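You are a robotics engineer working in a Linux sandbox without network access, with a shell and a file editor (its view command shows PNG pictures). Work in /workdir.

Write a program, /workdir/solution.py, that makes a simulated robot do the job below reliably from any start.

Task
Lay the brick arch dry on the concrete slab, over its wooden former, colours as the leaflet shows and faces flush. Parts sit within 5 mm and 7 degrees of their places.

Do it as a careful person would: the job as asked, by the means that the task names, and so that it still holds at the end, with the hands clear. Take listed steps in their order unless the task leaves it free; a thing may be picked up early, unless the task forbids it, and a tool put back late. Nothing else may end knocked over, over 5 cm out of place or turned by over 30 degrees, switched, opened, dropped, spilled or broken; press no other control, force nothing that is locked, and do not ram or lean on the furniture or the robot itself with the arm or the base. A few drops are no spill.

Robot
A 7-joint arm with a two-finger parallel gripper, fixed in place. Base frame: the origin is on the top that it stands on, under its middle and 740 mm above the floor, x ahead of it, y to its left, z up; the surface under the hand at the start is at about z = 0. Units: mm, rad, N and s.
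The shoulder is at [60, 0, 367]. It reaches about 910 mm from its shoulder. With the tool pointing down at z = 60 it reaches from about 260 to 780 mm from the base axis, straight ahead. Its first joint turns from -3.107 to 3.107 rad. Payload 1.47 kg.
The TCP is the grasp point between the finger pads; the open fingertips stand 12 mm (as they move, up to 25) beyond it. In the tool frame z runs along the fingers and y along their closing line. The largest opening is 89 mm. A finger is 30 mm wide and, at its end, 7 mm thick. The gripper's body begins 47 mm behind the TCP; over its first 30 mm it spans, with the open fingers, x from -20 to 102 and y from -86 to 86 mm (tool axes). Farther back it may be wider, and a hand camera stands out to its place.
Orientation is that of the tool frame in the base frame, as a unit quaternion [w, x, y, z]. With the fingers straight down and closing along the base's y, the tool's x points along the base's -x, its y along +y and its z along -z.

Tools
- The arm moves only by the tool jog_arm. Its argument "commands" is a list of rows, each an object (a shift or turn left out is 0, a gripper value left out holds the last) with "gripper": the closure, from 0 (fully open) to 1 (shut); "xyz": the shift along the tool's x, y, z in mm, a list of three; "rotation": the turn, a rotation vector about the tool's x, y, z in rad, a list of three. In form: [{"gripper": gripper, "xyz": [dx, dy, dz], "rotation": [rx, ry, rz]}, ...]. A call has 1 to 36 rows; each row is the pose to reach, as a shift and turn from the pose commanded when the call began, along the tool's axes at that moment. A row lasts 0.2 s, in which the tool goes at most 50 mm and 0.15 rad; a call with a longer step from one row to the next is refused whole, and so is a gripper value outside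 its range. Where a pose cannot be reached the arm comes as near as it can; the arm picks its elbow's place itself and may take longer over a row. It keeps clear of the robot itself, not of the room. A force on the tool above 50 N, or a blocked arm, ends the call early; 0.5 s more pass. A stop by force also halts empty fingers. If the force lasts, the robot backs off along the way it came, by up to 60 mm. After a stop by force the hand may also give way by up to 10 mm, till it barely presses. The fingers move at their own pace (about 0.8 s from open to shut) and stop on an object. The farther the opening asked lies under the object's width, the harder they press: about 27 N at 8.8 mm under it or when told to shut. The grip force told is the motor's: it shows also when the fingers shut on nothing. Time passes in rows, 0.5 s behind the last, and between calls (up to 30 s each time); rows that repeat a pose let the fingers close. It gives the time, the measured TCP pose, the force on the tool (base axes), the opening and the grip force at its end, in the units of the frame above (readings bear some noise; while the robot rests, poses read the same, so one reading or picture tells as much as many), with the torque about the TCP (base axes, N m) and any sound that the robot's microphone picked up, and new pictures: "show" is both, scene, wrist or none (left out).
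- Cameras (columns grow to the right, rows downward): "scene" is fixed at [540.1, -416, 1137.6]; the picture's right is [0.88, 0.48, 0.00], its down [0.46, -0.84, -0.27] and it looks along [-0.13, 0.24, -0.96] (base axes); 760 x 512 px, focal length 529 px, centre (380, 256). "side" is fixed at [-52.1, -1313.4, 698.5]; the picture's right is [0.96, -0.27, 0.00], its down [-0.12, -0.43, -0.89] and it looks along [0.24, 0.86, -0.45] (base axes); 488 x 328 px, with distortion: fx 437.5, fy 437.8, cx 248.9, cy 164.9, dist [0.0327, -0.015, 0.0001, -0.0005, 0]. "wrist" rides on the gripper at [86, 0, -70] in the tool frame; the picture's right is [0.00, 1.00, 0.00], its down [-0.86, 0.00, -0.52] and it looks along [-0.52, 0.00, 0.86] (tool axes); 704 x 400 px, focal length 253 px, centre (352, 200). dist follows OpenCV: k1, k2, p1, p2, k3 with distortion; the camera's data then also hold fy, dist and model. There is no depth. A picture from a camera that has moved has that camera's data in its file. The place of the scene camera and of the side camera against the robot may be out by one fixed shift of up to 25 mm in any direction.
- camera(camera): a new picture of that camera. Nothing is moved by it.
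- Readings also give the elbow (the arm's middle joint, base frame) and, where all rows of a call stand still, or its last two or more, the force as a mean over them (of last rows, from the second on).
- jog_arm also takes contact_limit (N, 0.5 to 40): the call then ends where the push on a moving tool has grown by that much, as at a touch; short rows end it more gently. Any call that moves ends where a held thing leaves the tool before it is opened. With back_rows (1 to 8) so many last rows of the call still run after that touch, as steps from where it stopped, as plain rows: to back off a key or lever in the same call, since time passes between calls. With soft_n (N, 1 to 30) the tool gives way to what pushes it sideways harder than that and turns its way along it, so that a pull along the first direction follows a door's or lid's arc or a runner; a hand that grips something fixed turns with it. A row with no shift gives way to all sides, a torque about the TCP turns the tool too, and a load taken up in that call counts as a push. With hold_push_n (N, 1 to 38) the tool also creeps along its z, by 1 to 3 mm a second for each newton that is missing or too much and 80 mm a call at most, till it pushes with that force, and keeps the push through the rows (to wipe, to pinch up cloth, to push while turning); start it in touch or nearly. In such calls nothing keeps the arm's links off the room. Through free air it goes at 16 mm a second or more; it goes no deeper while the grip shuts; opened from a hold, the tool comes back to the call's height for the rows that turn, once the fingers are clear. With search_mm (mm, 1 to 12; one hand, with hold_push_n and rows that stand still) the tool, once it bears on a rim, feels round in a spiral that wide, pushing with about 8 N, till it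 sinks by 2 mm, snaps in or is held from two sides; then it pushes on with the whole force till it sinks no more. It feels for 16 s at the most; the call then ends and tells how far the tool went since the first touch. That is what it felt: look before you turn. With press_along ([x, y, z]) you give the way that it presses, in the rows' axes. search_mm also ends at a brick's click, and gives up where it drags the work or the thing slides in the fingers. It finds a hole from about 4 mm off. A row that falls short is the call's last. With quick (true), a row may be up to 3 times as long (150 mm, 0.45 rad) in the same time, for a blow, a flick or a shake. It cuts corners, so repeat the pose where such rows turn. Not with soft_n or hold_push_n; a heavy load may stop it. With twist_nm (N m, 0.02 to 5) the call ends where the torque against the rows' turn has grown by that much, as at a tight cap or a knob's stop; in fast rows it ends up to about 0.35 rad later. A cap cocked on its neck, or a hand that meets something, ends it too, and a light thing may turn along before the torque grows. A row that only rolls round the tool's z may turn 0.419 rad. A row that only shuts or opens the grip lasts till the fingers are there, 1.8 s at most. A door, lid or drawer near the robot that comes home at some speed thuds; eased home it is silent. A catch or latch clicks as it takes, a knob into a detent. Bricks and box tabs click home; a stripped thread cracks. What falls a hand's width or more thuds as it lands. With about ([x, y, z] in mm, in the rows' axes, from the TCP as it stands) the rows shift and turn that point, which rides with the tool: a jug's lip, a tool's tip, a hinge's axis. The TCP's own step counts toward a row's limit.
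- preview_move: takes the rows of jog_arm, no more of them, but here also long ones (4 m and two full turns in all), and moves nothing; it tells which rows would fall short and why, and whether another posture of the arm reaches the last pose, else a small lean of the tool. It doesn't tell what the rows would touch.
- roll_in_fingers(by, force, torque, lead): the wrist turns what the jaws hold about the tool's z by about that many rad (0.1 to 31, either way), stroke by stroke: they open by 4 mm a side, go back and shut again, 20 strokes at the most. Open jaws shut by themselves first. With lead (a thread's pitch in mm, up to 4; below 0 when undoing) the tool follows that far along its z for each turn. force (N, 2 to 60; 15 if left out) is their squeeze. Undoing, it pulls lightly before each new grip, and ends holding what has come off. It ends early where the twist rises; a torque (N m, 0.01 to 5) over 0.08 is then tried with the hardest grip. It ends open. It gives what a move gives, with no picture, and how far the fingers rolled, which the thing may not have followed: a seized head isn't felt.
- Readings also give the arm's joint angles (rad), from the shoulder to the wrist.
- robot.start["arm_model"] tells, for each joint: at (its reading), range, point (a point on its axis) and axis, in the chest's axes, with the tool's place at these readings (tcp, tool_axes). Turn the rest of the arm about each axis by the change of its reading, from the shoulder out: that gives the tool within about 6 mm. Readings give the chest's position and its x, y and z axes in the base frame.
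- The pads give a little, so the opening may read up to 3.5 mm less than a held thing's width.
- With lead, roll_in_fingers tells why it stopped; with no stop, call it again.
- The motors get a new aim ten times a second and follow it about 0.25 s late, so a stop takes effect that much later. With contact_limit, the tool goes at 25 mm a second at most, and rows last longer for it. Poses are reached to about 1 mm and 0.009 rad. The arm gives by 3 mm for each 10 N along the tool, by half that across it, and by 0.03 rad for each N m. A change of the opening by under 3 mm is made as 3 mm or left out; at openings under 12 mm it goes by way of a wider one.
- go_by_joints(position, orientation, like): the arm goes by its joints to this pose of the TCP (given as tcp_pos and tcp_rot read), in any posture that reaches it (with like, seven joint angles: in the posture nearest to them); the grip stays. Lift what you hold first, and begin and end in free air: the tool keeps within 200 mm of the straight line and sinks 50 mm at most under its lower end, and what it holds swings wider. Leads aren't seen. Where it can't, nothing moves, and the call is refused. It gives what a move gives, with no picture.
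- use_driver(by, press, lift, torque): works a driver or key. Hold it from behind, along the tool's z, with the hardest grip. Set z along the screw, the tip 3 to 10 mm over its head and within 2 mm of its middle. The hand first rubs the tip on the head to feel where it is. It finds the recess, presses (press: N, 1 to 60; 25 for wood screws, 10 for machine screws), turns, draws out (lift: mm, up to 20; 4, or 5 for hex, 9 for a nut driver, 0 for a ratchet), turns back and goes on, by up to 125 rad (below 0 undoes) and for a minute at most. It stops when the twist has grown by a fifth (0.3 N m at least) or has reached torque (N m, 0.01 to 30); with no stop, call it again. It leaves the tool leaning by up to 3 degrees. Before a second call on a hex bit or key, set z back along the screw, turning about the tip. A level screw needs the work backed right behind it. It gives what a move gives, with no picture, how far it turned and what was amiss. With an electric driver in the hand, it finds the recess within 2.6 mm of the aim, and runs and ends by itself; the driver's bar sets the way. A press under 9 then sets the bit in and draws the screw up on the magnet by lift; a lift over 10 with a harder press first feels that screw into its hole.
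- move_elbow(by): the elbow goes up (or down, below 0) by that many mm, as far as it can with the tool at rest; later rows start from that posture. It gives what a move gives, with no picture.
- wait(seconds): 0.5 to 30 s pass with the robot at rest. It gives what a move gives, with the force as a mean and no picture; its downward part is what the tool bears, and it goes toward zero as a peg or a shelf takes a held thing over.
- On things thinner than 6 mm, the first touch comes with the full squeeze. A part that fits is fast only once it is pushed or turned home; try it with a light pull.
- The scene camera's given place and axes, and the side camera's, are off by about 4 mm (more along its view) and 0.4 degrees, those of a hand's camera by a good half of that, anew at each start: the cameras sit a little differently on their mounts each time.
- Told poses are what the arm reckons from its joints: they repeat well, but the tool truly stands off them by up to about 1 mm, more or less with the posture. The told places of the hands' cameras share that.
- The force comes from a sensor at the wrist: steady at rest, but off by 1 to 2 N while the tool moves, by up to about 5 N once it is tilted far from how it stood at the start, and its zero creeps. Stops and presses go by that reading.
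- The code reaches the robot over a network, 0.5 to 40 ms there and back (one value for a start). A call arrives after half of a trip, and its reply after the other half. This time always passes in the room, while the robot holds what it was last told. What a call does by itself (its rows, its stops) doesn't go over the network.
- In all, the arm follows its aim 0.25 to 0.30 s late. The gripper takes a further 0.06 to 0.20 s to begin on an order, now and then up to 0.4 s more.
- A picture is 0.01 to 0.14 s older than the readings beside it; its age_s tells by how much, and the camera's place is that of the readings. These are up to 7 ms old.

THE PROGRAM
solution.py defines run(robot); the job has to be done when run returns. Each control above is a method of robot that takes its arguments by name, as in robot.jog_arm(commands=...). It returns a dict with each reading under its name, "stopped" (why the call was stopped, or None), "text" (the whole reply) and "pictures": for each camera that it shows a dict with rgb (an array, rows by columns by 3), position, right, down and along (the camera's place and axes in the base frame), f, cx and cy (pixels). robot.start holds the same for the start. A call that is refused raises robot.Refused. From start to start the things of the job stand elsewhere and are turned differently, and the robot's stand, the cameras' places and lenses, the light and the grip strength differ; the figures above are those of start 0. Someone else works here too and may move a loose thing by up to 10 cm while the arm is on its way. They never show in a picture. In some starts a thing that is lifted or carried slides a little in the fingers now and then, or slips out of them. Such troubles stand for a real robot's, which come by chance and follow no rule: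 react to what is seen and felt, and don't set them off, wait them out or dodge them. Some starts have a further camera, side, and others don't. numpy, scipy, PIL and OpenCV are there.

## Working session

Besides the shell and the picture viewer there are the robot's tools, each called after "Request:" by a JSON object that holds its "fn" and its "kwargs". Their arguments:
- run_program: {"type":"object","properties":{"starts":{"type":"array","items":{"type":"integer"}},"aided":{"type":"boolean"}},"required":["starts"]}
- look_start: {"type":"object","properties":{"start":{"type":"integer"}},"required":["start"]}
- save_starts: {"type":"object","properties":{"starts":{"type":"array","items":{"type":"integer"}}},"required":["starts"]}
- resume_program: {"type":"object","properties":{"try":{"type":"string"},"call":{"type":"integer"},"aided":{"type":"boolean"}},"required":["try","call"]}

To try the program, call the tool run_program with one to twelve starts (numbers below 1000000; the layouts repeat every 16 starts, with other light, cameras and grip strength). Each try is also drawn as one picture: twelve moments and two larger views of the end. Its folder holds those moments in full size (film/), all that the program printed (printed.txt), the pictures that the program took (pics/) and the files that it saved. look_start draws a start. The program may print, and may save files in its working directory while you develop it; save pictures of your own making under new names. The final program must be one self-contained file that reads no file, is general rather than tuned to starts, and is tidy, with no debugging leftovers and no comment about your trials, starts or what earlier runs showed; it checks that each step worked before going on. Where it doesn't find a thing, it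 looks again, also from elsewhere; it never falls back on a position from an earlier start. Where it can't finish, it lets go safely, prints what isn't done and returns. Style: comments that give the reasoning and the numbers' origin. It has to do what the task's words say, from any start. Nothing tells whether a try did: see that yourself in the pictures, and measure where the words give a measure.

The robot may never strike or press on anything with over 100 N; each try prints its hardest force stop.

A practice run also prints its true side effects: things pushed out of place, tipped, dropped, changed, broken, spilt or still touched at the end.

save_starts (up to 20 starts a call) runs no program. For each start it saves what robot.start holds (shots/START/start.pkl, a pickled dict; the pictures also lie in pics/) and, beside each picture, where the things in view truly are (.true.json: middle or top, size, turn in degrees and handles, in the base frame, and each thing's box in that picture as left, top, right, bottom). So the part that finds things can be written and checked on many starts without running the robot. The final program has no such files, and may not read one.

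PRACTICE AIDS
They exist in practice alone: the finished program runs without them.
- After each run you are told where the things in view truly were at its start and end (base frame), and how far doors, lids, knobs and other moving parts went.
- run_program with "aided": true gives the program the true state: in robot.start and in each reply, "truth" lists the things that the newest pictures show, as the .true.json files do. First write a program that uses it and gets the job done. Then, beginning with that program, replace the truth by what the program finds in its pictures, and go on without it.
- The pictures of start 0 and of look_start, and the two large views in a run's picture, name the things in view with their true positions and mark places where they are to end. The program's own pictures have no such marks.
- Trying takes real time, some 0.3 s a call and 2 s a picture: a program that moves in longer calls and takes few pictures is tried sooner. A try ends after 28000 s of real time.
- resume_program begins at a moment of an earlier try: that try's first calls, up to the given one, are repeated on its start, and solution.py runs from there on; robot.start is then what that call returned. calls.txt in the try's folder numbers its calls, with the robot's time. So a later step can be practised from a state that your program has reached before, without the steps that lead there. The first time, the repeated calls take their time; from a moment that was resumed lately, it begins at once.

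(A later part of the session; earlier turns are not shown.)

Request:
{"fn": "run_program", "kwargs": {"starts": [1696,1697,1699,1611,1707,1708,500,509,1510,1519], "aided": true}}

```text
start 1696: the program crashed; ended at 681 s after 492 calls; force stops 0; side effects: none; picture: runs/043_start1696/film.png
truly, at the start (base frame, mm): wooden former middle [22.0, -223.0, 87.0], turned 28.0 degrees; red straight brick middle [421.0, -181.0, 15.0], turned 173.0 degrees; red straight brick middle [549.0, -134.0, 15.0], turned -86.0 degrees; beige straight brick middle [252.0, -405.0, 15.0], turned -64.0 degrees; beige straight brick middle [625.0, -41.0, 15.0], turned 117.0 degrees; red straight brick middle [145.0, -539.0, 15.0], turned 143.0 degrees; red straight brick middle [689.0, 100.0, 15.0], turned 25.0 degrees; beige wedge brick middle [286.0, -284.0, 20.0], turned 14.0 degrees; beige wedge brick middle [585.0, 115.0, 20.0], turned 42.0 degrees; red wedge brick middle [171.0, -319.0, 20.0], turned 50.0 degrees; red wedge brick middle [644.0, 210.0, 20.0], turned 34.0 degrees; beige wedge brick middle [-45.0, -370.0, 33.0], turned -78.0 degrees; beige wedge brick middle [586.0, 306.0, 33.0], turned 108.0 degrees; red wedge brick middle [339.0, 93.0, 33.0], turned 160.0 degrees; red wedge brick middle [408.0, 173.0, 33.0], turned -48.0 degrees; grey keystone middle [512.0, 153.0, 42.0], turned 148.0 degrees
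truly, at the end (base frame, mm): wooden former middle [364.0, -67.0, 109.0], turned -135.0 degrees; red straight brick middle [279.0, -152.0, 37.0], turned 45.0 degrees; red straight brick middle [451.0, 19.0, 37.0], turned 45.0 degrees; beige straight brick middle [278.0, -153.0, 67.0], turned -135.0 degrees; beige straight brick middle [446.0, 15.0, 67.0], turned -135.0 degrees; red straight brick middle [273.0, -159.0, 97.0], turned 45.0 degrees; red straight brick middle [451.0, 19.0, 97.0], turned -135.0 degrees; beige wedge brick middle [277.0, -154.0, 132.0], turned 46.0 degrees; beige wedge brick middle [447.0, 16.0, 132.0], turned 46.0 degrees; red wedge brick middle [291.0, -141.0, 169.0], turned 46.0 degrees; red wedge brick middle [437.0, 5.0, 170.0], turned 45.0 degrees; beige wedge brick middle [310.0, -123.0, 200.0], turned -134.0 degrees; beige wedge brick middle [419.0, -14.0, 202.0], turned -135.0 degrees; red wedge brick middle [335.0, -97.0, 223.0], turned 45.0 degrees; red wedge brick middle [394.0, -39.0, 222.0], turned 45.0 degrees; grey keystone middle [364.0, -68.0, 239.0], turned 44.0 degrees
Traceback (most recent call last):
  File "solution.py", line 2391, in run
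    _run(robot)
    ~~~~^^^^^^^
  File "solution.py", line 2342, in run
    mason.build()
    ~~~~~~~~~~~^^
  File "solution.py", line 1971, in build
    site.inspect_arch()
    ~~~~~~~~~~~~~~~~~^^
  File "solution.py", line 2389, in inspect
    pickle.dump((self.table, self.balance, self.correction, self.slab.T, self.fixtures[2].T, {k: {a: b for a, b in p.items()} for k, p in P.items()}, truth), open('set.pkl', 'wb'))
    ^^^^^^
NameError: name 'pickle' is not defined. Did you forget to import 'pickle'?

start 1697: the program crashed; ended at 664 s after 490 calls; force stops 0; side effects: none; picture: runs/043_start1697/film.png
truly, at the start (base frame, mm): wooden former middle [197.0, -271.0, 87.0], turned 84.0 degrees; red straight brick middle [510.0, 138.0, 15.0], turned -74.0 degrees; red straight brick middle [419.0, 160.0, 15.0], turned -62.0 degrees; beige straight brick middle [458.0, 23.0, 15.0], turned 64.0 degrees; beige straight brick middle [477.0, 393.0, 15.0], turned -82.0 degrees; red straight brick middle [462.0, -167.0, 15.0], turned -68.0 degrees; red straight brick middle [438.0, 256.0, 15.0], turned -33.0 degrees; beige wedge brick middle [315.0, -133.0, 20.0], turned 85.0 degrees; beige wedge brick middle [299.0, 403.0, 20.0], turned 73.0 degrees; red wedge brick middle [302.0, -262.0, 20.0], turned 106.0 degrees; red wedge brick middle [297.0, 510.0, 20.0], turned 57.0 degrees; beige wedge brick middle [476.0, -291.0, 33.0], turned -60.0 degrees; beige wedge brick middle [393.0, 477.0, 33.0], turned 148.0 degrees; red wedge brick middle [197.0, 511.0, 33.0], turned 25.0 degrees; red wedge brick middle [177.0, 424.0, 33.0], turned 84.0 degrees; grey keystone middle [170.0, 337.0, 42.0], turned 73.0 degrees
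truly, at the end (base frame, mm): wooden former middle [306.0, 109.0, 109.0], turned -90.0 degrees; red straight brick middle [296.0, -12.0, 97.0], turned -90.0 degrees; red straight brick middle [306.0, 231.0, 37.0], turned 90.0 degrees; beige straight brick middle [307.0, -21.0, 67.0], turned 90.0 degrees; beige straight brick middle [307.0, 238.0, 67.0], turned -90.0 degrees; red straight brick middle [306.0, -11.0, 37.0], turned 90.0 degrees; red straight brick middle [306.0, 231.0, 97.0], turned 90.0 degrees; beige wedge brick middle [306.0, -7.0, 132.0], turned 89.0 degrees; beige wedge brick middle [306.0, 227.0, 132.0], turned 90.0 degrees; red wedge brick middle [306.0, 6.0, 171.0], turned 90.0 degrees; red wedge brick middle [307.0, 212.0, 170.0], turned 90.0 degrees; beige wedge brick middle [306.0, 33.0, 202.0], turned 91.0 degrees; beige wedge brick middle [306.0, 186.0, 202.0], turned 90.0 degrees; red wedge brick middle [306.0, 68.0, 222.0], turned -90.0 degrees; red wedge brick middle [306.0, 150.0, 223.0], turned -90.0 degrees; grey keystone middle [306.0, 109.0, 239.0], turned -90.0 degrees
The beige wedge brick is no longer where it was on the table.
Traceback (most recent call last):
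  File "solution.py", line 2391, in run
    _run(robot)
    ~~~~^^^^^^^
  File "solution.py", line 2342, in run
    mason.build()
    ~~~~~~~~~~~^^
  File "solution.py", line 1971, in build
    site.inspect_arch()
    ~~~~~~~~~~~~~~~~~^^
  File "solution.py", line 2389, in inspect
    pickle.dump((self.table, self.balance, self.correction, self.slab.T, self.fixtures[2].T, {k: {a: b for a, b in p.items()} for k, p in P.items()}, truth), open('set.pkl', 'wb'))
    ^^^^^^
NameError: name 'pickle' is not defined. Did you forget to import 'pickle'?

start 1699: the program crashed; ended at 778 s after 531 calls; force stops 0; side effects: none; picture: runs/043_start1699/film.png
truly, at the start (base frame, mm): wooden former middle [163.0, -195.0, 87.0], turned 40.0 degrees; red straight brick middle [445.0, -152.0, 15.0], turned -48.0 degrees; red straight brick middle [509.0, -49.0, 15.0], turned -141.0 degrees; beige straight brick middle [433.0, -270.0, 15.0], turned 156.0 degrees; beige straight brick middle [650.0, 54.0, 15.0], turned 151.0 degrees; red straight brick middle [298.0, -279.0, 15.0], turned -135.0 degrees; red straight brick middle [615.0, -103.0, 15.0], turned 47.0 degrees; beige wedge brick middle [258.0, -204.0, 20.0], turned 43.0 degrees; beige wedge brick middle [564.0, 215.0, 20.0], turned 78.0 degrees; red wedge brick middle [201.0, -329.0, 20.0], turned 30.0 degrees; red wedge brick middle [674.0, 260.0, 20.0], turned 37.0 degrees; beige wedge brick middle [280.0, -409.0, 33.0], turned -19.0 degrees; beige wedge brick middle [797.0, 203.0, 33.0], turned 48.0 degrees; red wedge brick middle [330.0, 119.0, 33.0], turned -55.0 degrees; red wedge brick middle [384.0, 195.0, 33.0], turned 142.0 degrees; grey keystone middle [793.0, 87.0, 42.0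], turned -114.0 degrees
truly, at the end (base frame, mm): wooden former middle [435.0, 4.0, 109.0], turned -135.0 degrees; red straight brick middle [351.0, -81.0, 37.0], turned -135.0 degrees; red straight brick middle [350.0, -82.0, 97.0], turned -135.0 degrees; beige straight brick middle [351.0, -81.0, 67.0], turned 45.0 degrees; beige straight brick middle [516.0, 86.0, 67.0], turned 45.0 degrees; red straight brick middle [518.0, 93.0, 97.0], turned -135.0 degrees; red straight brick middle [513.0, 87.0, 37.0], turned -135.0 degrees; beige wedge brick middle [345.0, -86.0, 132.0], turned 46.0 degrees; beige wedge brick middle [518.0, 87.0, 132.0], turned 45.0 degrees; red wedge brick middle [360.0, -70.0, 168.0], turned 45.0 degrees; red wedge brick middle [508.0, 77.0, 170.0], turned 45.0 degrees; beige wedge brick middle [379.0, -52.0, 199.0], turned 45.0 degrees; beige wedge brick middle [483.0, 65.0, 202.0], turned 45.0 degrees; red wedge brick middle [464.0, 33.0, 222.0], turned 45.0 degrees; red wedge brick middle [408.0, -24.0, 223.0], turned -135.0 degrees; grey keystone middle [436.0, 4.0, 239.0], turned -135.0 degrees
Traceback (most recent call last):
  File "solution.py", line 2391, in run
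    _run(robot)
    ~~~~^^^^^^^
  File "solution.py", line 2342, in run
    mason.build()
    ~~~~~~~~~~~^^
  File "solution.py", line 1971, in build
    site.inspect_arch()
    ~~~~~~~~~~~~~~~~~^^
  File "solution.py", line 2389, in inspect
    pickle.dump((self.table, self.balance, self.correction, self.slab.T, self.fixtures[2].T, {k: {a: b for a, b in p.items()} for k, p in P.items()}, truth), open('set.pkl', 'wb'))
    ^^^^^^
NameError: name 'pickle' is not defined. Did you forget to import 'pickle'?

start 1611: the program crashed; ended at 707 s after 514 calls; force stops 0; side effects: none; picture: runs/043_start1611/film.png
truly, at the start (base frame, mm): wooden former middle [222.0, -183.0, 87.0], turned -81.0 degrees; red straight brick middle [513.0, 408.0, 15.0], turned 77.0 degrees; red straight brick middle [443.0, 237.0, 15.0], turned 169.0 degrees; beige straight brick middle [494.0, -197.0, 15.0], turned -64.0 degrees; beige straight brick middle [401.0, 366.0, 15.0], turned 179.0 degrees; red straight brick middle [399.0, -67.0, 15.0], turned 15.0 degrees; red straight brick middle [486.0, 535.0, 15.0], turned -135.0 degrees; beige wedge brick middle [308.0, -66.0, 20.0], turned 82.0 degrees; beige wedge brick middle [380.0, 494.0, 20.0], turned 75.0 degrees; red wedge brick middle [351.0, -167.0, 20.0], turned 68.0 degrees; red wedge brick middle [323.0, 630.0, 20.0], turned 56.0 degrees; beige wedge brick middle [518.0, -32.0, 33.0], turned 13.0 degrees; beige wedge brick middle [249.0, 464.0, 33.0], turned 70.0 degrees; red wedge brick middle [150.0, 485.0, 33.0], turned 57.0 degrees; red wedge brick middle [205.0, 687.0, 33.0], turned -68.0 degrees; grey keystone middle [153.0, 269.0, 42.0], turned 128.0 degrees
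truly, at the end (base frame, mm): wooden former middle [305.0, 210.0, 109.0], turned -90.0 degrees; red straight brick middle [305.0, 331.0, 97.0], turned -90.0 degrees; red straight brick middle [306.0, 327.0, 37.0], turned -90.0 degrees; beige straight brick middle [306.0, 87.0, 67.0], turned -90.0 degrees; beige straight brick middle [305.0, 325.0, 67.0], turned -90.0 degrees; red straight brick middle [305.0, 87.0, 37.0], turned 90.0 degrees; red straight brick middle [306.0, 88.0, 97.0], turned 91.0 degrees; beige wedge brick middle [306.0, 93.0, 132.0], turned 90.0 degrees; beige wedge brick middle [306.0, 327.0, 132.0], turned 90.0 degrees; red wedge brick middle [305.0, 108.0, 170.0], turned 90.0 degrees; red wedge brick middle [306.0, 312.0, 170.0], turned 90.0 degrees; beige wedge brick middle [306.0, 134.0, 202.0], turned 90.0 degrees; beige wedge brick middle [312.0, 286.0, 202.0], turned -90.0 degrees; red wedge brick middle [306.0, 251.0, 223.0], turned -90.0 degrees; red wedge brick middle [306.0, 169.0, 223.0], turned 90.0 degrees; grey keystone middle [306.0, 211.0, 239.0], turned 90.0 degrees
Traceback (most recent call last):
  File "solution.py", line 2391, in run
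    _run(robot)
    ~~~~^^^^^^^
  File "solution.py", line 2342, in run
    mason.build()
    ~~~~~~~~~~~^^
  File "solution.py", line 1971, in build
    site.inspect_arch()
    ~~~~~~~~~~~~~~~~~^^
  File "solution.py", line 2389, in inspect
    pickle.dump((self.table, self.balance, self.correction, self.slab.T, self.fixtures[2].T, {k: {a: b for a, b in p.items()} for k, p in P.items()}, truth), open('set.pkl', 'wb'))
    ^^^^^^
NameError: name 'pickle' is not defined. Did you forget to import 'pickle'?

start 1707: the program crashed; ended at 693 s after 508 calls; force stops 0; side effects: none; picture: runs/043_start1707/film.png
truly, at the start (base frame, mm): wooden former middle [222.0, -183.0, 87.0], turned -81.0 degrees; red straight brick middle [513.0, 408.0, 15.0], turned 77.0 degrees; red straight brick middle [443.0, 237.0, 15.0], turned 169.0 degrees; beige straight brick middle [494.0, -197.0, 15.0], turned -64.0 degrees; beige straight brick middle [401.0, 366.0, 15.0], turned 179.0 degrees; red straight brick middle [399.0, -67.0, 15.0], turned 15.0 degrees; red straight brick middle [486.0, 535.0, 15.0], turned -135.0 degrees; beige wedge brick middle [308.0, -66.0, 20.0], turned 82.0 degrees; beige wedge brick middle [380.0, 494.0, 20.0], turned 75.0 degrees; red wedge brick middle [351.0, -167.0, 20.0], turned 68.0 degrees; red wedge brick middle [323.0, 630.0, 20.0], turned 56.0 degrees; beige wedge brick middle [518.0, -32.0, 33.0], turned 13.0 degrees; beige wedge brick middle [249.0, 464.0, 33.0], turned 70.0 degrees; red wedge brick middle [150.0, 485.0, 33.0], turned 57.0 degrees; red wedge brick middle [205.0, 687.0, 33.0], turned -68.0 degrees; grey keystone middle [153.0, 269.0, 42.0], turned 128.0 degrees
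truly, at the end (base frame, mm): wooden former middle [306.0, 210.0, 109.0], turned 90.0 degrees; red straight brick middle [306.0, 332.0, 97.0], turned 90.0 degrees; red straight brick middle [306.0, 332.0, 37.0], turned -90.0 degrees; beige straight brick middle [305.0, 89.0, 67.0], turned -90.0 degrees; beige straight brick middle [306.0, 332.0, 67.0], turned -90.0 degrees; red straight brick middle [306.0, 89.0, 37.0], turned 90.0 degrees; red straight brick middle [306.0, 89.0, 97.0], turned 90.0 degrees; beige wedge brick middle [305.0, 93.0, 132.0], turned 90.0 degrees; beige wedge brick middle [306.0, 328.0, 132.0], turned 90.0 degrees; red wedge brick middle [307.0, 107.0, 171.0], turned 90.0 degrees; red wedge brick middle [306.0, 314.0, 171.0], turned 90.0 degrees; beige wedge brick middle [306.0, 133.0, 202.0], turned 90.0 degrees; beige wedge brick middle [306.0, 287.0, 201.0], turned -90.0 degrees; red wedge brick middle [306.0, 251.0, 222.0], turned -90.0 degrees; red wedge brick middle [307.0, 170.0, 223.0], turned 90.0 degrees; grey keystone middle [297.0, 211.0, 239.0], turned 90.0 degrees
Traceback (most recent call last):
  File "solution.py", line 2391, in run
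    _run(robot)
    ~~~~^^^^^^^
  File "solution.py", line 2342, in run
    mason.build()
    ~~~~~~~~~~~^^
  File "solution.py", line 1971, in build
    site.inspect_arch()
    ~~~~~~~~~~~~~~~~~^^
  File "solution.py", line 2389, in inspect
    pickle.dump((self.table, self.balance, self.correction, self.slab.T, self.fixtures[2].T, {k: {a: b for a, b in p.items()} for k, p in P.items()}, truth), open('set.pkl', 'wb'))
    ^^^^^^
NameError: name 'pickle' is not defined. Did you forget to import 'pickle'?

start 1708: the program crashed; ended at 752 s after 546 calls; force stops 0; side effects: none; picture: runs/043_start1708/film.png
truly, at the start (base frame, mm): wooden former middle [163.0, -233.0, 87.0], turned -75.0 degrees; red straight brick middle [485.0, 44.0, 15.0], turned 78.0 degrees; red straight brick middle [469.0, 186.0, 15.0], turned -139.0 degrees; beige straight brick middle [487.0, -88.0, 15.0], turned -95.0 degrees; beige straight brick middle [439.0, 391.0, 15.0], turned 115.0 degrees; red straight brick middle [432.0, -337.0, 15.0], turned -98.0 degrees; red straight brick middle [491.0, 572.0, 15.0], turned -82.0 degrees; beige wedge brick middle [361.0, -177.0, 20.0], turned 101.0 degrees; beige wedge brick middle [268.0, 338.0, 20.0], turned 87.0 degrees; red wedge brick middle [282.0, -288.0, 20.0], turned 63.0 degrees; red wedge brick middle [354.0, 496.0, 20.0], turned 91.0 degrees; beige wedge brick middle [486.0, -195.0, 33.0], turned 40.0 degrees; beige wedge brick middle [331.0, 650.0, 33.0], turned 30.0 degrees; red wedge brick middle [172.0, 512.0, 33.0], turned -166.0 degrees; red wedge brick middle [202.0, 651.0, 33.0], turned -123.0 degrees; grey keystone middle [186.0, 379.0, 42.0], turned -27.0 degrees
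truly, at the end (base frame, mm): wooden former middle [306.0, 109.0, 109.0], turned -90.0 degrees; red straight brick middle [306.0, -1.0, 37.0], turned 90.0 degrees; red straight brick middle [306.0, 230.0, 37.0], turned -90.0 degrees; beige straight brick middle [308.0, -7.0, 67.0], turned 89.0 degrees; beige straight brick middle [307.0, 242.0, 67.0], turned -90.0 degrees; red straight brick middle [305.0, -13.0, 97.0], turned -90.0 degrees; red straight brick middle [304.0, 232.0, 97.0], turned 100.0 degrees; beige wedge brick middle [305.0, 227.0, 132.0], turned -90.0 degrees; beige wedge brick middle [305.0, 33.0, 202.0], turned -90.0 degrees; red wedge brick middle [306.0, 7.0, 171.0], turned 90.0 degrees; red wedge brick middle [306.0, 212.0, 170.0], turned 90.0 degrees; beige wedge brick middle [305.0, -7.0, 132.0], turned -90.0 degrees; beige wedge brick middle [310.0, 186.0, 202.0], turned 90.0 degrees; red wedge brick middle [310.0, 151.0, 222.0], turned -90.0 degrees; red wedge brick middle [306.0, 68.0, 223.0], turned 90.0 degrees; grey keystone middle [306.0, 109.0, 239.0], turned 90.0 degrees
A grasp has come to nothing.
The beige wedge brick is no longer where it was on the table.
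Traceback (most recent call last):
  File "solution.py", line 2391, in run
    _run(robot)
    ~~~~^^^^^^^
  File "solution.py", line 2342, in run
    mason.build()
    ~~~~~~~~~~~^^
  File "solution.py", line 1971, in build
    site.inspect_arch()
    ~~~~~~~~~~~~~~~~~^^
  File "solution.py", line 2389, in inspect
    pickle.dump((self.table, self.balance, self.correction, self.slab.T, self.fixtures[2].T, {k: {a: b for a, b in p.items()} for k, p in P.items()}, truth), open('set.pkl', 'wb'))
    ^^^^^^
NameError: name 'pickle' is not defined. Did you forget to import 'pickle'?

start 500: the program crashed; ended at 744 s after 535 calls; force stops 0; side effects: none; picture: runs/043_start500/film.png
truly, at the start (base frame, mm): wooden former middle [211.0, -198.0, 50.0], turned 43.0 degrees; red straight brick middle [575.0, -74.0, 15.0], turned 51.0 degrees; red straight brick middle [430.0, -204.0, 15.0], turned 103.0 degrees; beige straight brick middle [312.0, 64.0, 15.0], turned 45.0 degrees; beige straight brick middle [697.0, -11.0, 15.0], turned 131.0 degrees; red straight brick middle [196.0, -366.0, 15.0], turned -148.0 degrees; red straight brick middle [758.0, 70.0, 15.0], turned -2.0 degrees; beige wedge brick middle [304.0, -231.0, 20.0], turned 57.0 degrees; beige wedge brick middle [587.0, 222.0, 20.0], turned 50.0 degrees; red wedge brick middle [143.0, -305.0, 20.0], turned 48.0 degrees; red wedge brick middle [688.0, 334.0, 20.0], turned 60.0 degrees; beige wedge brick middle [260.0, -446.0, 33.0], turned 172.0 degrees; beige wedge brick middle [695.0, 150.0, 33.0], turned 12.0 degrees; red wedge brick middle [529.0, 306.0, 33.0], turned -148.0 degrees; red wedge brick middle [318.0, 177.0, 33.0], turned 176.0 degrees; grey keystone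 middle [696.0, 468.0, 42.0], turned -47.0 degrees
truly, at the end (base frame, mm): wooden former middle [435.0, 3.0, 109.0], turned 45.0 degrees; red straight brick middle [522.0, 89.0, 97.0], turned 45.0 degrees; red straight brick middle [349.0, -83.0, 37.0], turned 45.0 degrees; beige straight brick middle [349.0, -82.0, 67.0], turned -135.0 degrees; beige straight brick middle [521.0, 89.0, 67.0], turned -135.0 degrees; red straight brick middle [350.0, -83.0, 97.0], turned -135.0 degrees; red straight brick middle [521.0, 89.0, 37.0], turned -135.0 degrees; beige wedge brick middle [353.0, -81.0, 132.0], turned 45.0 degrees; beige wedge brick middle [518.0, 86.0, 132.0], turned 45.0 degrees; red wedge brick middle [363.0, -71.0, 170.0], turned 45.0 degrees; red wedge brick middle [406.0, -27.0, 222.0], turned -135.0 degrees; beige wedge brick middle [381.0, -52.0, 202.0], turned -135.0 degrees; beige wedge brick middle [494.0, 52.0, 202.0], turned 45.0 degrees; red wedge brick middle [465.0, 32.0, 222.0], turned -135.0 degrees; red wedge brick middle [508.0, 76.0, 171.0], turned -135.0 degrees; grey keystone middle [436.0, 3.0, 239.0], turned 45.0 degrees
The grey keystone is no longer where it was on the table.
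Traceback (most recent call last):
  File "solution.py", line 2391, in run
    _run(robot)
    ~~~~^^^^^^^
  File "solution.py", line 2342, in run
    mason.build()
    ~~~~~~~~~~~^^
  File "solution.py", line 1971, in build
    site.inspect_arch()
    ~~~~~~~~~~~~~~~~~^^
  File "solution.py", line 2389, in inspect
    pickle.dump((self.table, self.balance, self.correction, self.slab.T, self.fixtures[2].T, {k: {a: b for a, b in p.items()} for k, p in P.items()}, truth), open('set.pkl', 'wb'))
    ^^^^^^
NameError: name 'pickle' is not defined. Did you forget to import 'pickle'?

start 509: the program crashed; ended at 813 s after 588 calls; force stops 0; side effects: none; picture: runs/043_start509/film.png
truly, at the start (base frame, mm): wooden former middle [390.0, -156.0, 87.0], turned -139.0 degrees; red straight brick middle [514.0, -156.0, 15.0], turned 127.0 degrees; red straight brick middle [412.0, 162.0, 15.0], turned 94.0 degrees; beige straight brick middle [448.0, -244.0, 15.0], turned 176.0 degrees; beige straight brick middle [613.0, -31.0, 15.0], turned 88.0 degrees; red straight brick middle [101.0, -417.0, 15.0], turned 127.0 degrees; red straight brick middle [762.0, 407.0, 15.0], turned -73.0 degrees; beige wedge brick middle [210.0, -113.0, 20.0], turned 69.0 degrees; beige wedge brick middle [641.0, 95.0, 20.0], turned 66.0 degrees; red wedge brick middle [146.0, -263.0, 20.0], turned 61.0 degrees; red wedge brick middle [705.0, 331.0, 20.0], turned 43.0 degrees; beige wedge brick middle [307.0, -340.0, 33.0], turned 79.0 degrees; beige wedge brick middle [503.0, 210.0, 33.0], turned 89.0 degrees; red wedge brick middle [533.0, 310.0, 33.0], turned 118.0 degrees; red wedge brick middle [670.0, 212.0, 33.0], turned -80.0 degrees; grey keystone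 middle [775.0, 199.0, 42.0], turned -136.0 degrees
truly, at the end (base frame, mm): wooden former middle [435.0, 3.0, 109.0], turned -135.0 degrees; red straight brick middle [345.0, -87.0, 37.0], turned 45.0 degrees; red straight brick middle [341.0, -87.0, 97.0], turned -135.0 degrees; beige straight brick middle [348.0, -83.0, 67.0], turned 45.0 degrees; beige straight brick middle [521.0, 90.0, 67.0], turned 45.0 degrees; red straight brick middle [517.0, 94.0, 37.0], turned -135.0 degrees; red straight brick middle [520.0, 90.0, 97.0], turned 45.0 degrees; beige wedge brick middle [381.0, -51.0, 202.0], turned 45.0 degrees; beige wedge brick middle [352.0, -80.0, 132.0], turned -135.0 degrees; red wedge brick middle [362.0, -69.0, 170.0], turned 45.0 degrees; red wedge brick middle [507.0, 76.0, 170.0], turned 45.0 degrees; beige wedge brick middle [518.0, 86.0, 132.0], turned 45.0 degrees; beige wedge brick middle [495.0, 51.0, 202.0], turned -135.0 degrees; red wedge brick middle [464.0, 33.0, 222.0], turned -135.0 degrees; red wedge brick middle [402.0, -20.0, 223.0], turned -135.0 degrees; grey keystone middle [435.0, 3.0, 239.0], turned 45.0 degrees
Traceback (most recent call last):
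  File "solution.py", line 2391, in run
    _run(robot)
    ~~~~^^^^^^^
  File "solution.py", line 2342, in run
    mason.build()
    ~~~~~~~~~~~^^
  File "solution.py", line 1971, in build
    site.inspect_arch()
    ~~~~~~~~~~~~~~~~~^^
  File "solution.py", line 2389, in inspect
    pickle.dump((self.table, self.balance, self.correction, self.slab.T, self.fixtures[2].T, {k: {a: b for a, b in p.items()} for k, p in P.items()}, truth), open('set.pkl', 'wb'))
    ^^^^^^
NameError: name 'pickle' is not defined. Did you forget to import 'pickle'?

start 1510: the program crashed; ended at 699 s after 512 calls; force stops 0; side effects: none; picture: runs/043_start1510/film.png
truly, at the start (base frame, mm): wooden former middle [151.0, -215.0, 87.0], turned 73.0 degrees; red straight brick middle [450.0, 85.0, 15.0], turned -147.0 degrees; red straight brick middle [416.0, 173.0, 15.0], turned -12.0 degrees; beige straight brick middle [421.0, -10.0, 15.0], turned -169.0 degrees; beige straight brick middle [487.0, 276.0, 15.0], turned 98.0 degrees; red straight brick middle [424.0, -169.0, 15.0], turned 104.0 degrees; red straight brick middle [327.0, 589.0, 15.0], turned -74.0 degrees; beige wedge brick middle [285.0, -134.0, 20.0], turned 84.0 degrees; beige wedge brick middle [300.0, 378.0, 20.0], turned 53.0 degrees; red wedge brick middle [316.0, -242.0, 20.0], turned 71.0 degrees; red wedge brick middle [299.0, 487.0, 20.0], turned 97.0 degrees; beige wedge brick middle [463.0, -291.0, 33.0], turned 132.0 degrees; beige wedge brick middle [449.0, 382.0, 33.0], turned -76.0 degrees; red wedge brick middle [458.0, 523.0, 33.0], turned 5.0 degrees; red wedge brick middle [211.0, 484.0, 33.0], turned -69.0 degrees; grey keystone middle [172.0, 632.0, 42.0], turned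 -32.0 degrees
truly, at the end (base frame, mm): wooden former middle [305.0, 109.0, 109.0], turned -90.0 degrees; red straight brick middle [310.0, -11.0, 37.0], turned 90.0 degrees; red straight brick middle [306.0, 232.0, 37.0], turned 90.0 degrees; beige straight brick middle [300.0, -12.0, 67.0], turned -90.0 degrees; beige straight brick middle [306.0, 231.0, 67.0], turned -89.0 degrees; red straight brick middle [298.0, -11.0, 97.0], turned 90.0 degrees; red straight brick middle [306.0, 233.0, 97.0], turned -80.0 degrees; beige wedge brick middle [306.0, -8.0, 132.0], turned 90.0 degrees; beige wedge brick middle [306.0, 228.0, 132.0], turned 90.0 degrees; red wedge brick middle [306.0, 7.0, 171.0], turned 90.0 degrees; red wedge brick middle [306.0, 68.0, 222.0], turned -90.0 degrees; beige wedge brick middle [316.0, 33.0, 202.0], turned -90.0 degrees; beige wedge brick middle [306.0, 186.0, 202.0], turned 90.0 degrees; red wedge brick middle [300.0, 151.0, 222.0], turned -90.0 degrees; red wedge brick middle [306.0, 212.0, 170.0], turned 90.0 degrees; grey keystone middle [306.0, 109.0, 239.0], turned 90.0 degrees
Traceback (most recent call last):
  File "solution.py", line 2391, in run
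    _run(robot)
    ~~~~^^^^^^^
  File "solution.py", line 2342, in run
    mason.build()
    ~~~~~~~~~~~^^
  File "solution.py", line 1971, in build
    site.inspect_arch()
    ~~~~~~~~~~~~~~~~~^^
  File "solution.py", line 2389, in inspect
    pickle.dump((self.table, self.balance, self.correction, self.slab.T, self.fixtures[2].T, {k: {a: b for a, b in p.items()} for k, p in P.items()}, truth), open('set.pkl', 'wb'))
    ^^^^^^
NameError: name 'pickle' is not defined. Did you forget to import 'pickle'?

start 1519: the program crashed; ended at 820 s after 575 calls; force stops 0; side effects: none; picture: runs/043_start1519/film.png
truly, at the start (base frame, mm): wooden former middle [150.0, -479.0, 87.0], turned 26.0 degrees; red straight brick middle [405.0, -174.0, 15.0], turned -78.0 degrees; red straight brick middle [528.0, -161.0, 15.0], turned -82.0 degrees; beige straight brick middle [310.0, -303.0, 15.0], turned -56.0 degrees; beige straight brick middle [611.0, -32.0, 15.0], turned -2.0 degrees; red straight brick middle [273.0, -391.0, 15.0], turned 28.0 degrees; red straight brick middle [664.0, 58.0, 15.0], turned -47.0 degrees; beige wedge brick middle [136.0, -236.0, 20.0], turned 74.0 degrees; beige wedge brick middle [571.0, 128.0, 20.0], turned 27.0 degrees; red wedge brick middle [118.0, -369.0, 20.0], turned 45.0 degrees; red wedge brick middle [714.0, 170.0, 20.0], turned 73.0 degrees; beige wedge brick middle [-57.0, -287.0, 33.0], turned -75.0 degrees; beige wedge brick middle [716.0, -14.0, 33.0], turned -41.0 degrees; red wedge brick middle [474.0, 233.0, 33.0], turned -98.0 degrees; red wedge brick middle [804.0, 145.0, 33.0], turned 47.0 degrees; grey keystone middle [616.0, 270.0, 42.0], turned 10.0 degrees
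truly, at the end (base frame, mm): wooden former middle [364.0, -67.0, 109.0], turned 45.0 degrees; red straight brick middle [279.0, -152.0, 37.0], turned -135.0 degrees; red straight brick middle [450.0, 19.0, 37.0], turned 45.0 degrees; beige straight brick middle [281.0, -150.0, 67.0], turned -135.0 degrees; beige straight brick middle [459.0, 26.0, 67.0], turned 45.0 degrees; red straight brick middle [274.0, -159.0, 97.0], turned -135.0 degrees; red straight brick middle [445.0, 24.0, 97.0], turned -135.0 degrees; beige wedge brick middle [281.0, -150.0, 132.0], turned 45.0 degrees; beige wedge brick middle [444.0, 20.0, 132.0], turned 45.0 degrees; red wedge brick middle [292.0, -140.0, 171.0], turned 45.0 degrees; red wedge brick middle [335.0, -96.0, 223.0], turned -134.0 degrees; beige wedge brick middle [310.0, -122.0, 202.0], turned -135.0 degrees; beige wedge brick middle [418.0, -13.0, 201.0], turned 45.0 degrees; red wedge brick middle [437.0, 5.0, 170.0], turned 45.0 degrees; red wedge brick middle [393.0, -38.0, 222.0], turned 45.0 degrees; grey keystone middle [370.0, -74.0, 239.0], turned -135.0 degrees
Traceback (most recent call last):
  File "solution.py", line 2391, in run
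    _run(robot)
    ~~~~^^^^^^^
  File "solution.py", line 2342, in run
    mason.build()
    ~~~~~~~~~~~^^
  File "solution.py", line 1971, in build
    site.inspect_arch()
    ~~~~~~~~~~~~~~~~~^^
  File "solution.py", line 2389, in inspect
    pickle.dump((self.table, self.balance, self.correction, self.slab.T, self.fixtures[2].T, {k: {a: b for a, b in p.items()} for k, p in P.items()}, truth), open('set.pkl', 'wb'))
    ^^^^^^
NameError: name 'pickle' is not defined. Did you forget to import 'pickle'?
```

```bash
cd /workdir && cp v/final_042.py solution.py && wc -l solution.py src/*.py && ls runs | tail -15 && cat dev/inject3.py
```

```text
  2304 solution.py
   117 src/p0_head.py
    67 src/p1_arm.py
   211 src/p2_parts.py
   536 src/p3_vision.py
   120 src/p4_motion.py
   415 src/p5_plan.py
   451 src/p6_site.py
   422 src/p7_work.py
  4643 total
042_start1708
042_start1709
042_start1710
042_start1711
042_start1712
043_start1510
043_start1519
043_start1611
043_start1696
043_start1697
043_start1699
043_start1707
043_start1708
043_start500
043_start509


# practice only (aided): leaves some bricks off their seats, then photographs the arch from many sides
_run = run
def run(robot):
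    rng = np.random.default_rng(int(abs(robot.start["tcp_pos"][0] * 10 + robot.start["tcp_pos"][1] * 1000)))
    let_go, review = Mason.let_go, Site.review
    def bad_let_go(self, on_arch):
        arm, site = self.arm, self.site
        if not on_arch: return let_go(self, on_arch)
        k = min(range(16), key=lambda k: site.in_hand.error_to(site.seats[k].T)[0]); seat = site.seats[k]
        if k and rng.random() < (.45 if k < 9 else .2):
            d, size, mode = np.zeros(3), rng.uniform(4, 11), rng.choice(3, p=[.55, .35, .1]); turn = 0
            if mode == 0 and k < 7: d[0] = size * (rng.choice([-1, 1]) if k < 5 else 1)
            elif mode == 0 and k < 11: d[2] = size
            elif mode == 2 and k < 7: turn = rng.choice([-1, 1]) * rng.uniform(6, 11) * DEG
            else: d[1] = rng.choice([-1, 1]) * min(size, 9)
            if k < 7 and mode == 0 and rng.random() < .5: d[1] = rng.uniform(-3, 3)
            log('  INJECT', k, d, turn / DEG)
            move = seat.T @ pose(d, Z * turn) @ inverse(seat.T); start = arm.aim; up = 2 * seat.way_out
            arm.follow([shifted(start, up)] * 2); arm.line(shifted(move @ start, up), 3, contact_limit=8); arm.line(shifted(arm.aim, -up), 1, contact_limit=4)
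        site.parts.append(site.held.at(seat.T)); site.held = None
        arm.grip(self.width + 14); arm.line(arm.aim @ pose(-Z * HOVER), 20)
    def no_doubt(self, views):
        review(self, views); self.arch_in_doubt = False
    def inspect(self):
        self.arch_in_doubt = False
        if not all(self.filling(s) for s in self.seats): return
        face = self.slab.T[:3, 1] * np.sign(self.slab.T[:3, 1] @ (self.slab.centre - SHOULDER)); facing = np.arctan2(face[1], face[0])
        P = {}
        for h, lean in ((1.3, 0.0), (0.6, -0.3), (0, 0.6), (0, -0.3), (-0.6, -0.3), (-1.3, 0.0)):
            P['high', h, lean] = self.round_about(place(self.slab.T, Z * 110), 330, [(facing + h, lean)])[0]
        along = np.cross(Z, face)
        for x, z, h, lean, d in ((-120, 70, -.6, -.5, 260), (-120, 70, 0, -.5, 250), (-60, 110, 0, -.5, 280), (0, 110, 0, -.5, 280), (60, 110, 0, -.5, 280), (120, 70, 0, -.5, 250), (120, 70, .6, -.5, 260)):
            T = aimed_at(self.slab.T[:3, 3] + x * along + z * Z, d, facing + h, lean)
            p = self.pictures_from([T])[0]; log('  VIEW', x, z, h, apart(self.arm.tool, T)[0]); P['low', x, h] = p
        truth = robot.camera(camera="scene")["truth"] + robot.camera(camera="wrist")["truth"]
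        pickle.dump((self.table, self.balance, self.correction, self.slab.T, self.fixtures[2].T, {k: {a: b for a, b in p.items()} for k, p in P.items()}, truth), open('set.pkl', 'wb'))
    Mason.let_go, Site.review, Site.inspect_arch = bad_let_go, no_doubt, inspect
    _run(robot)
```

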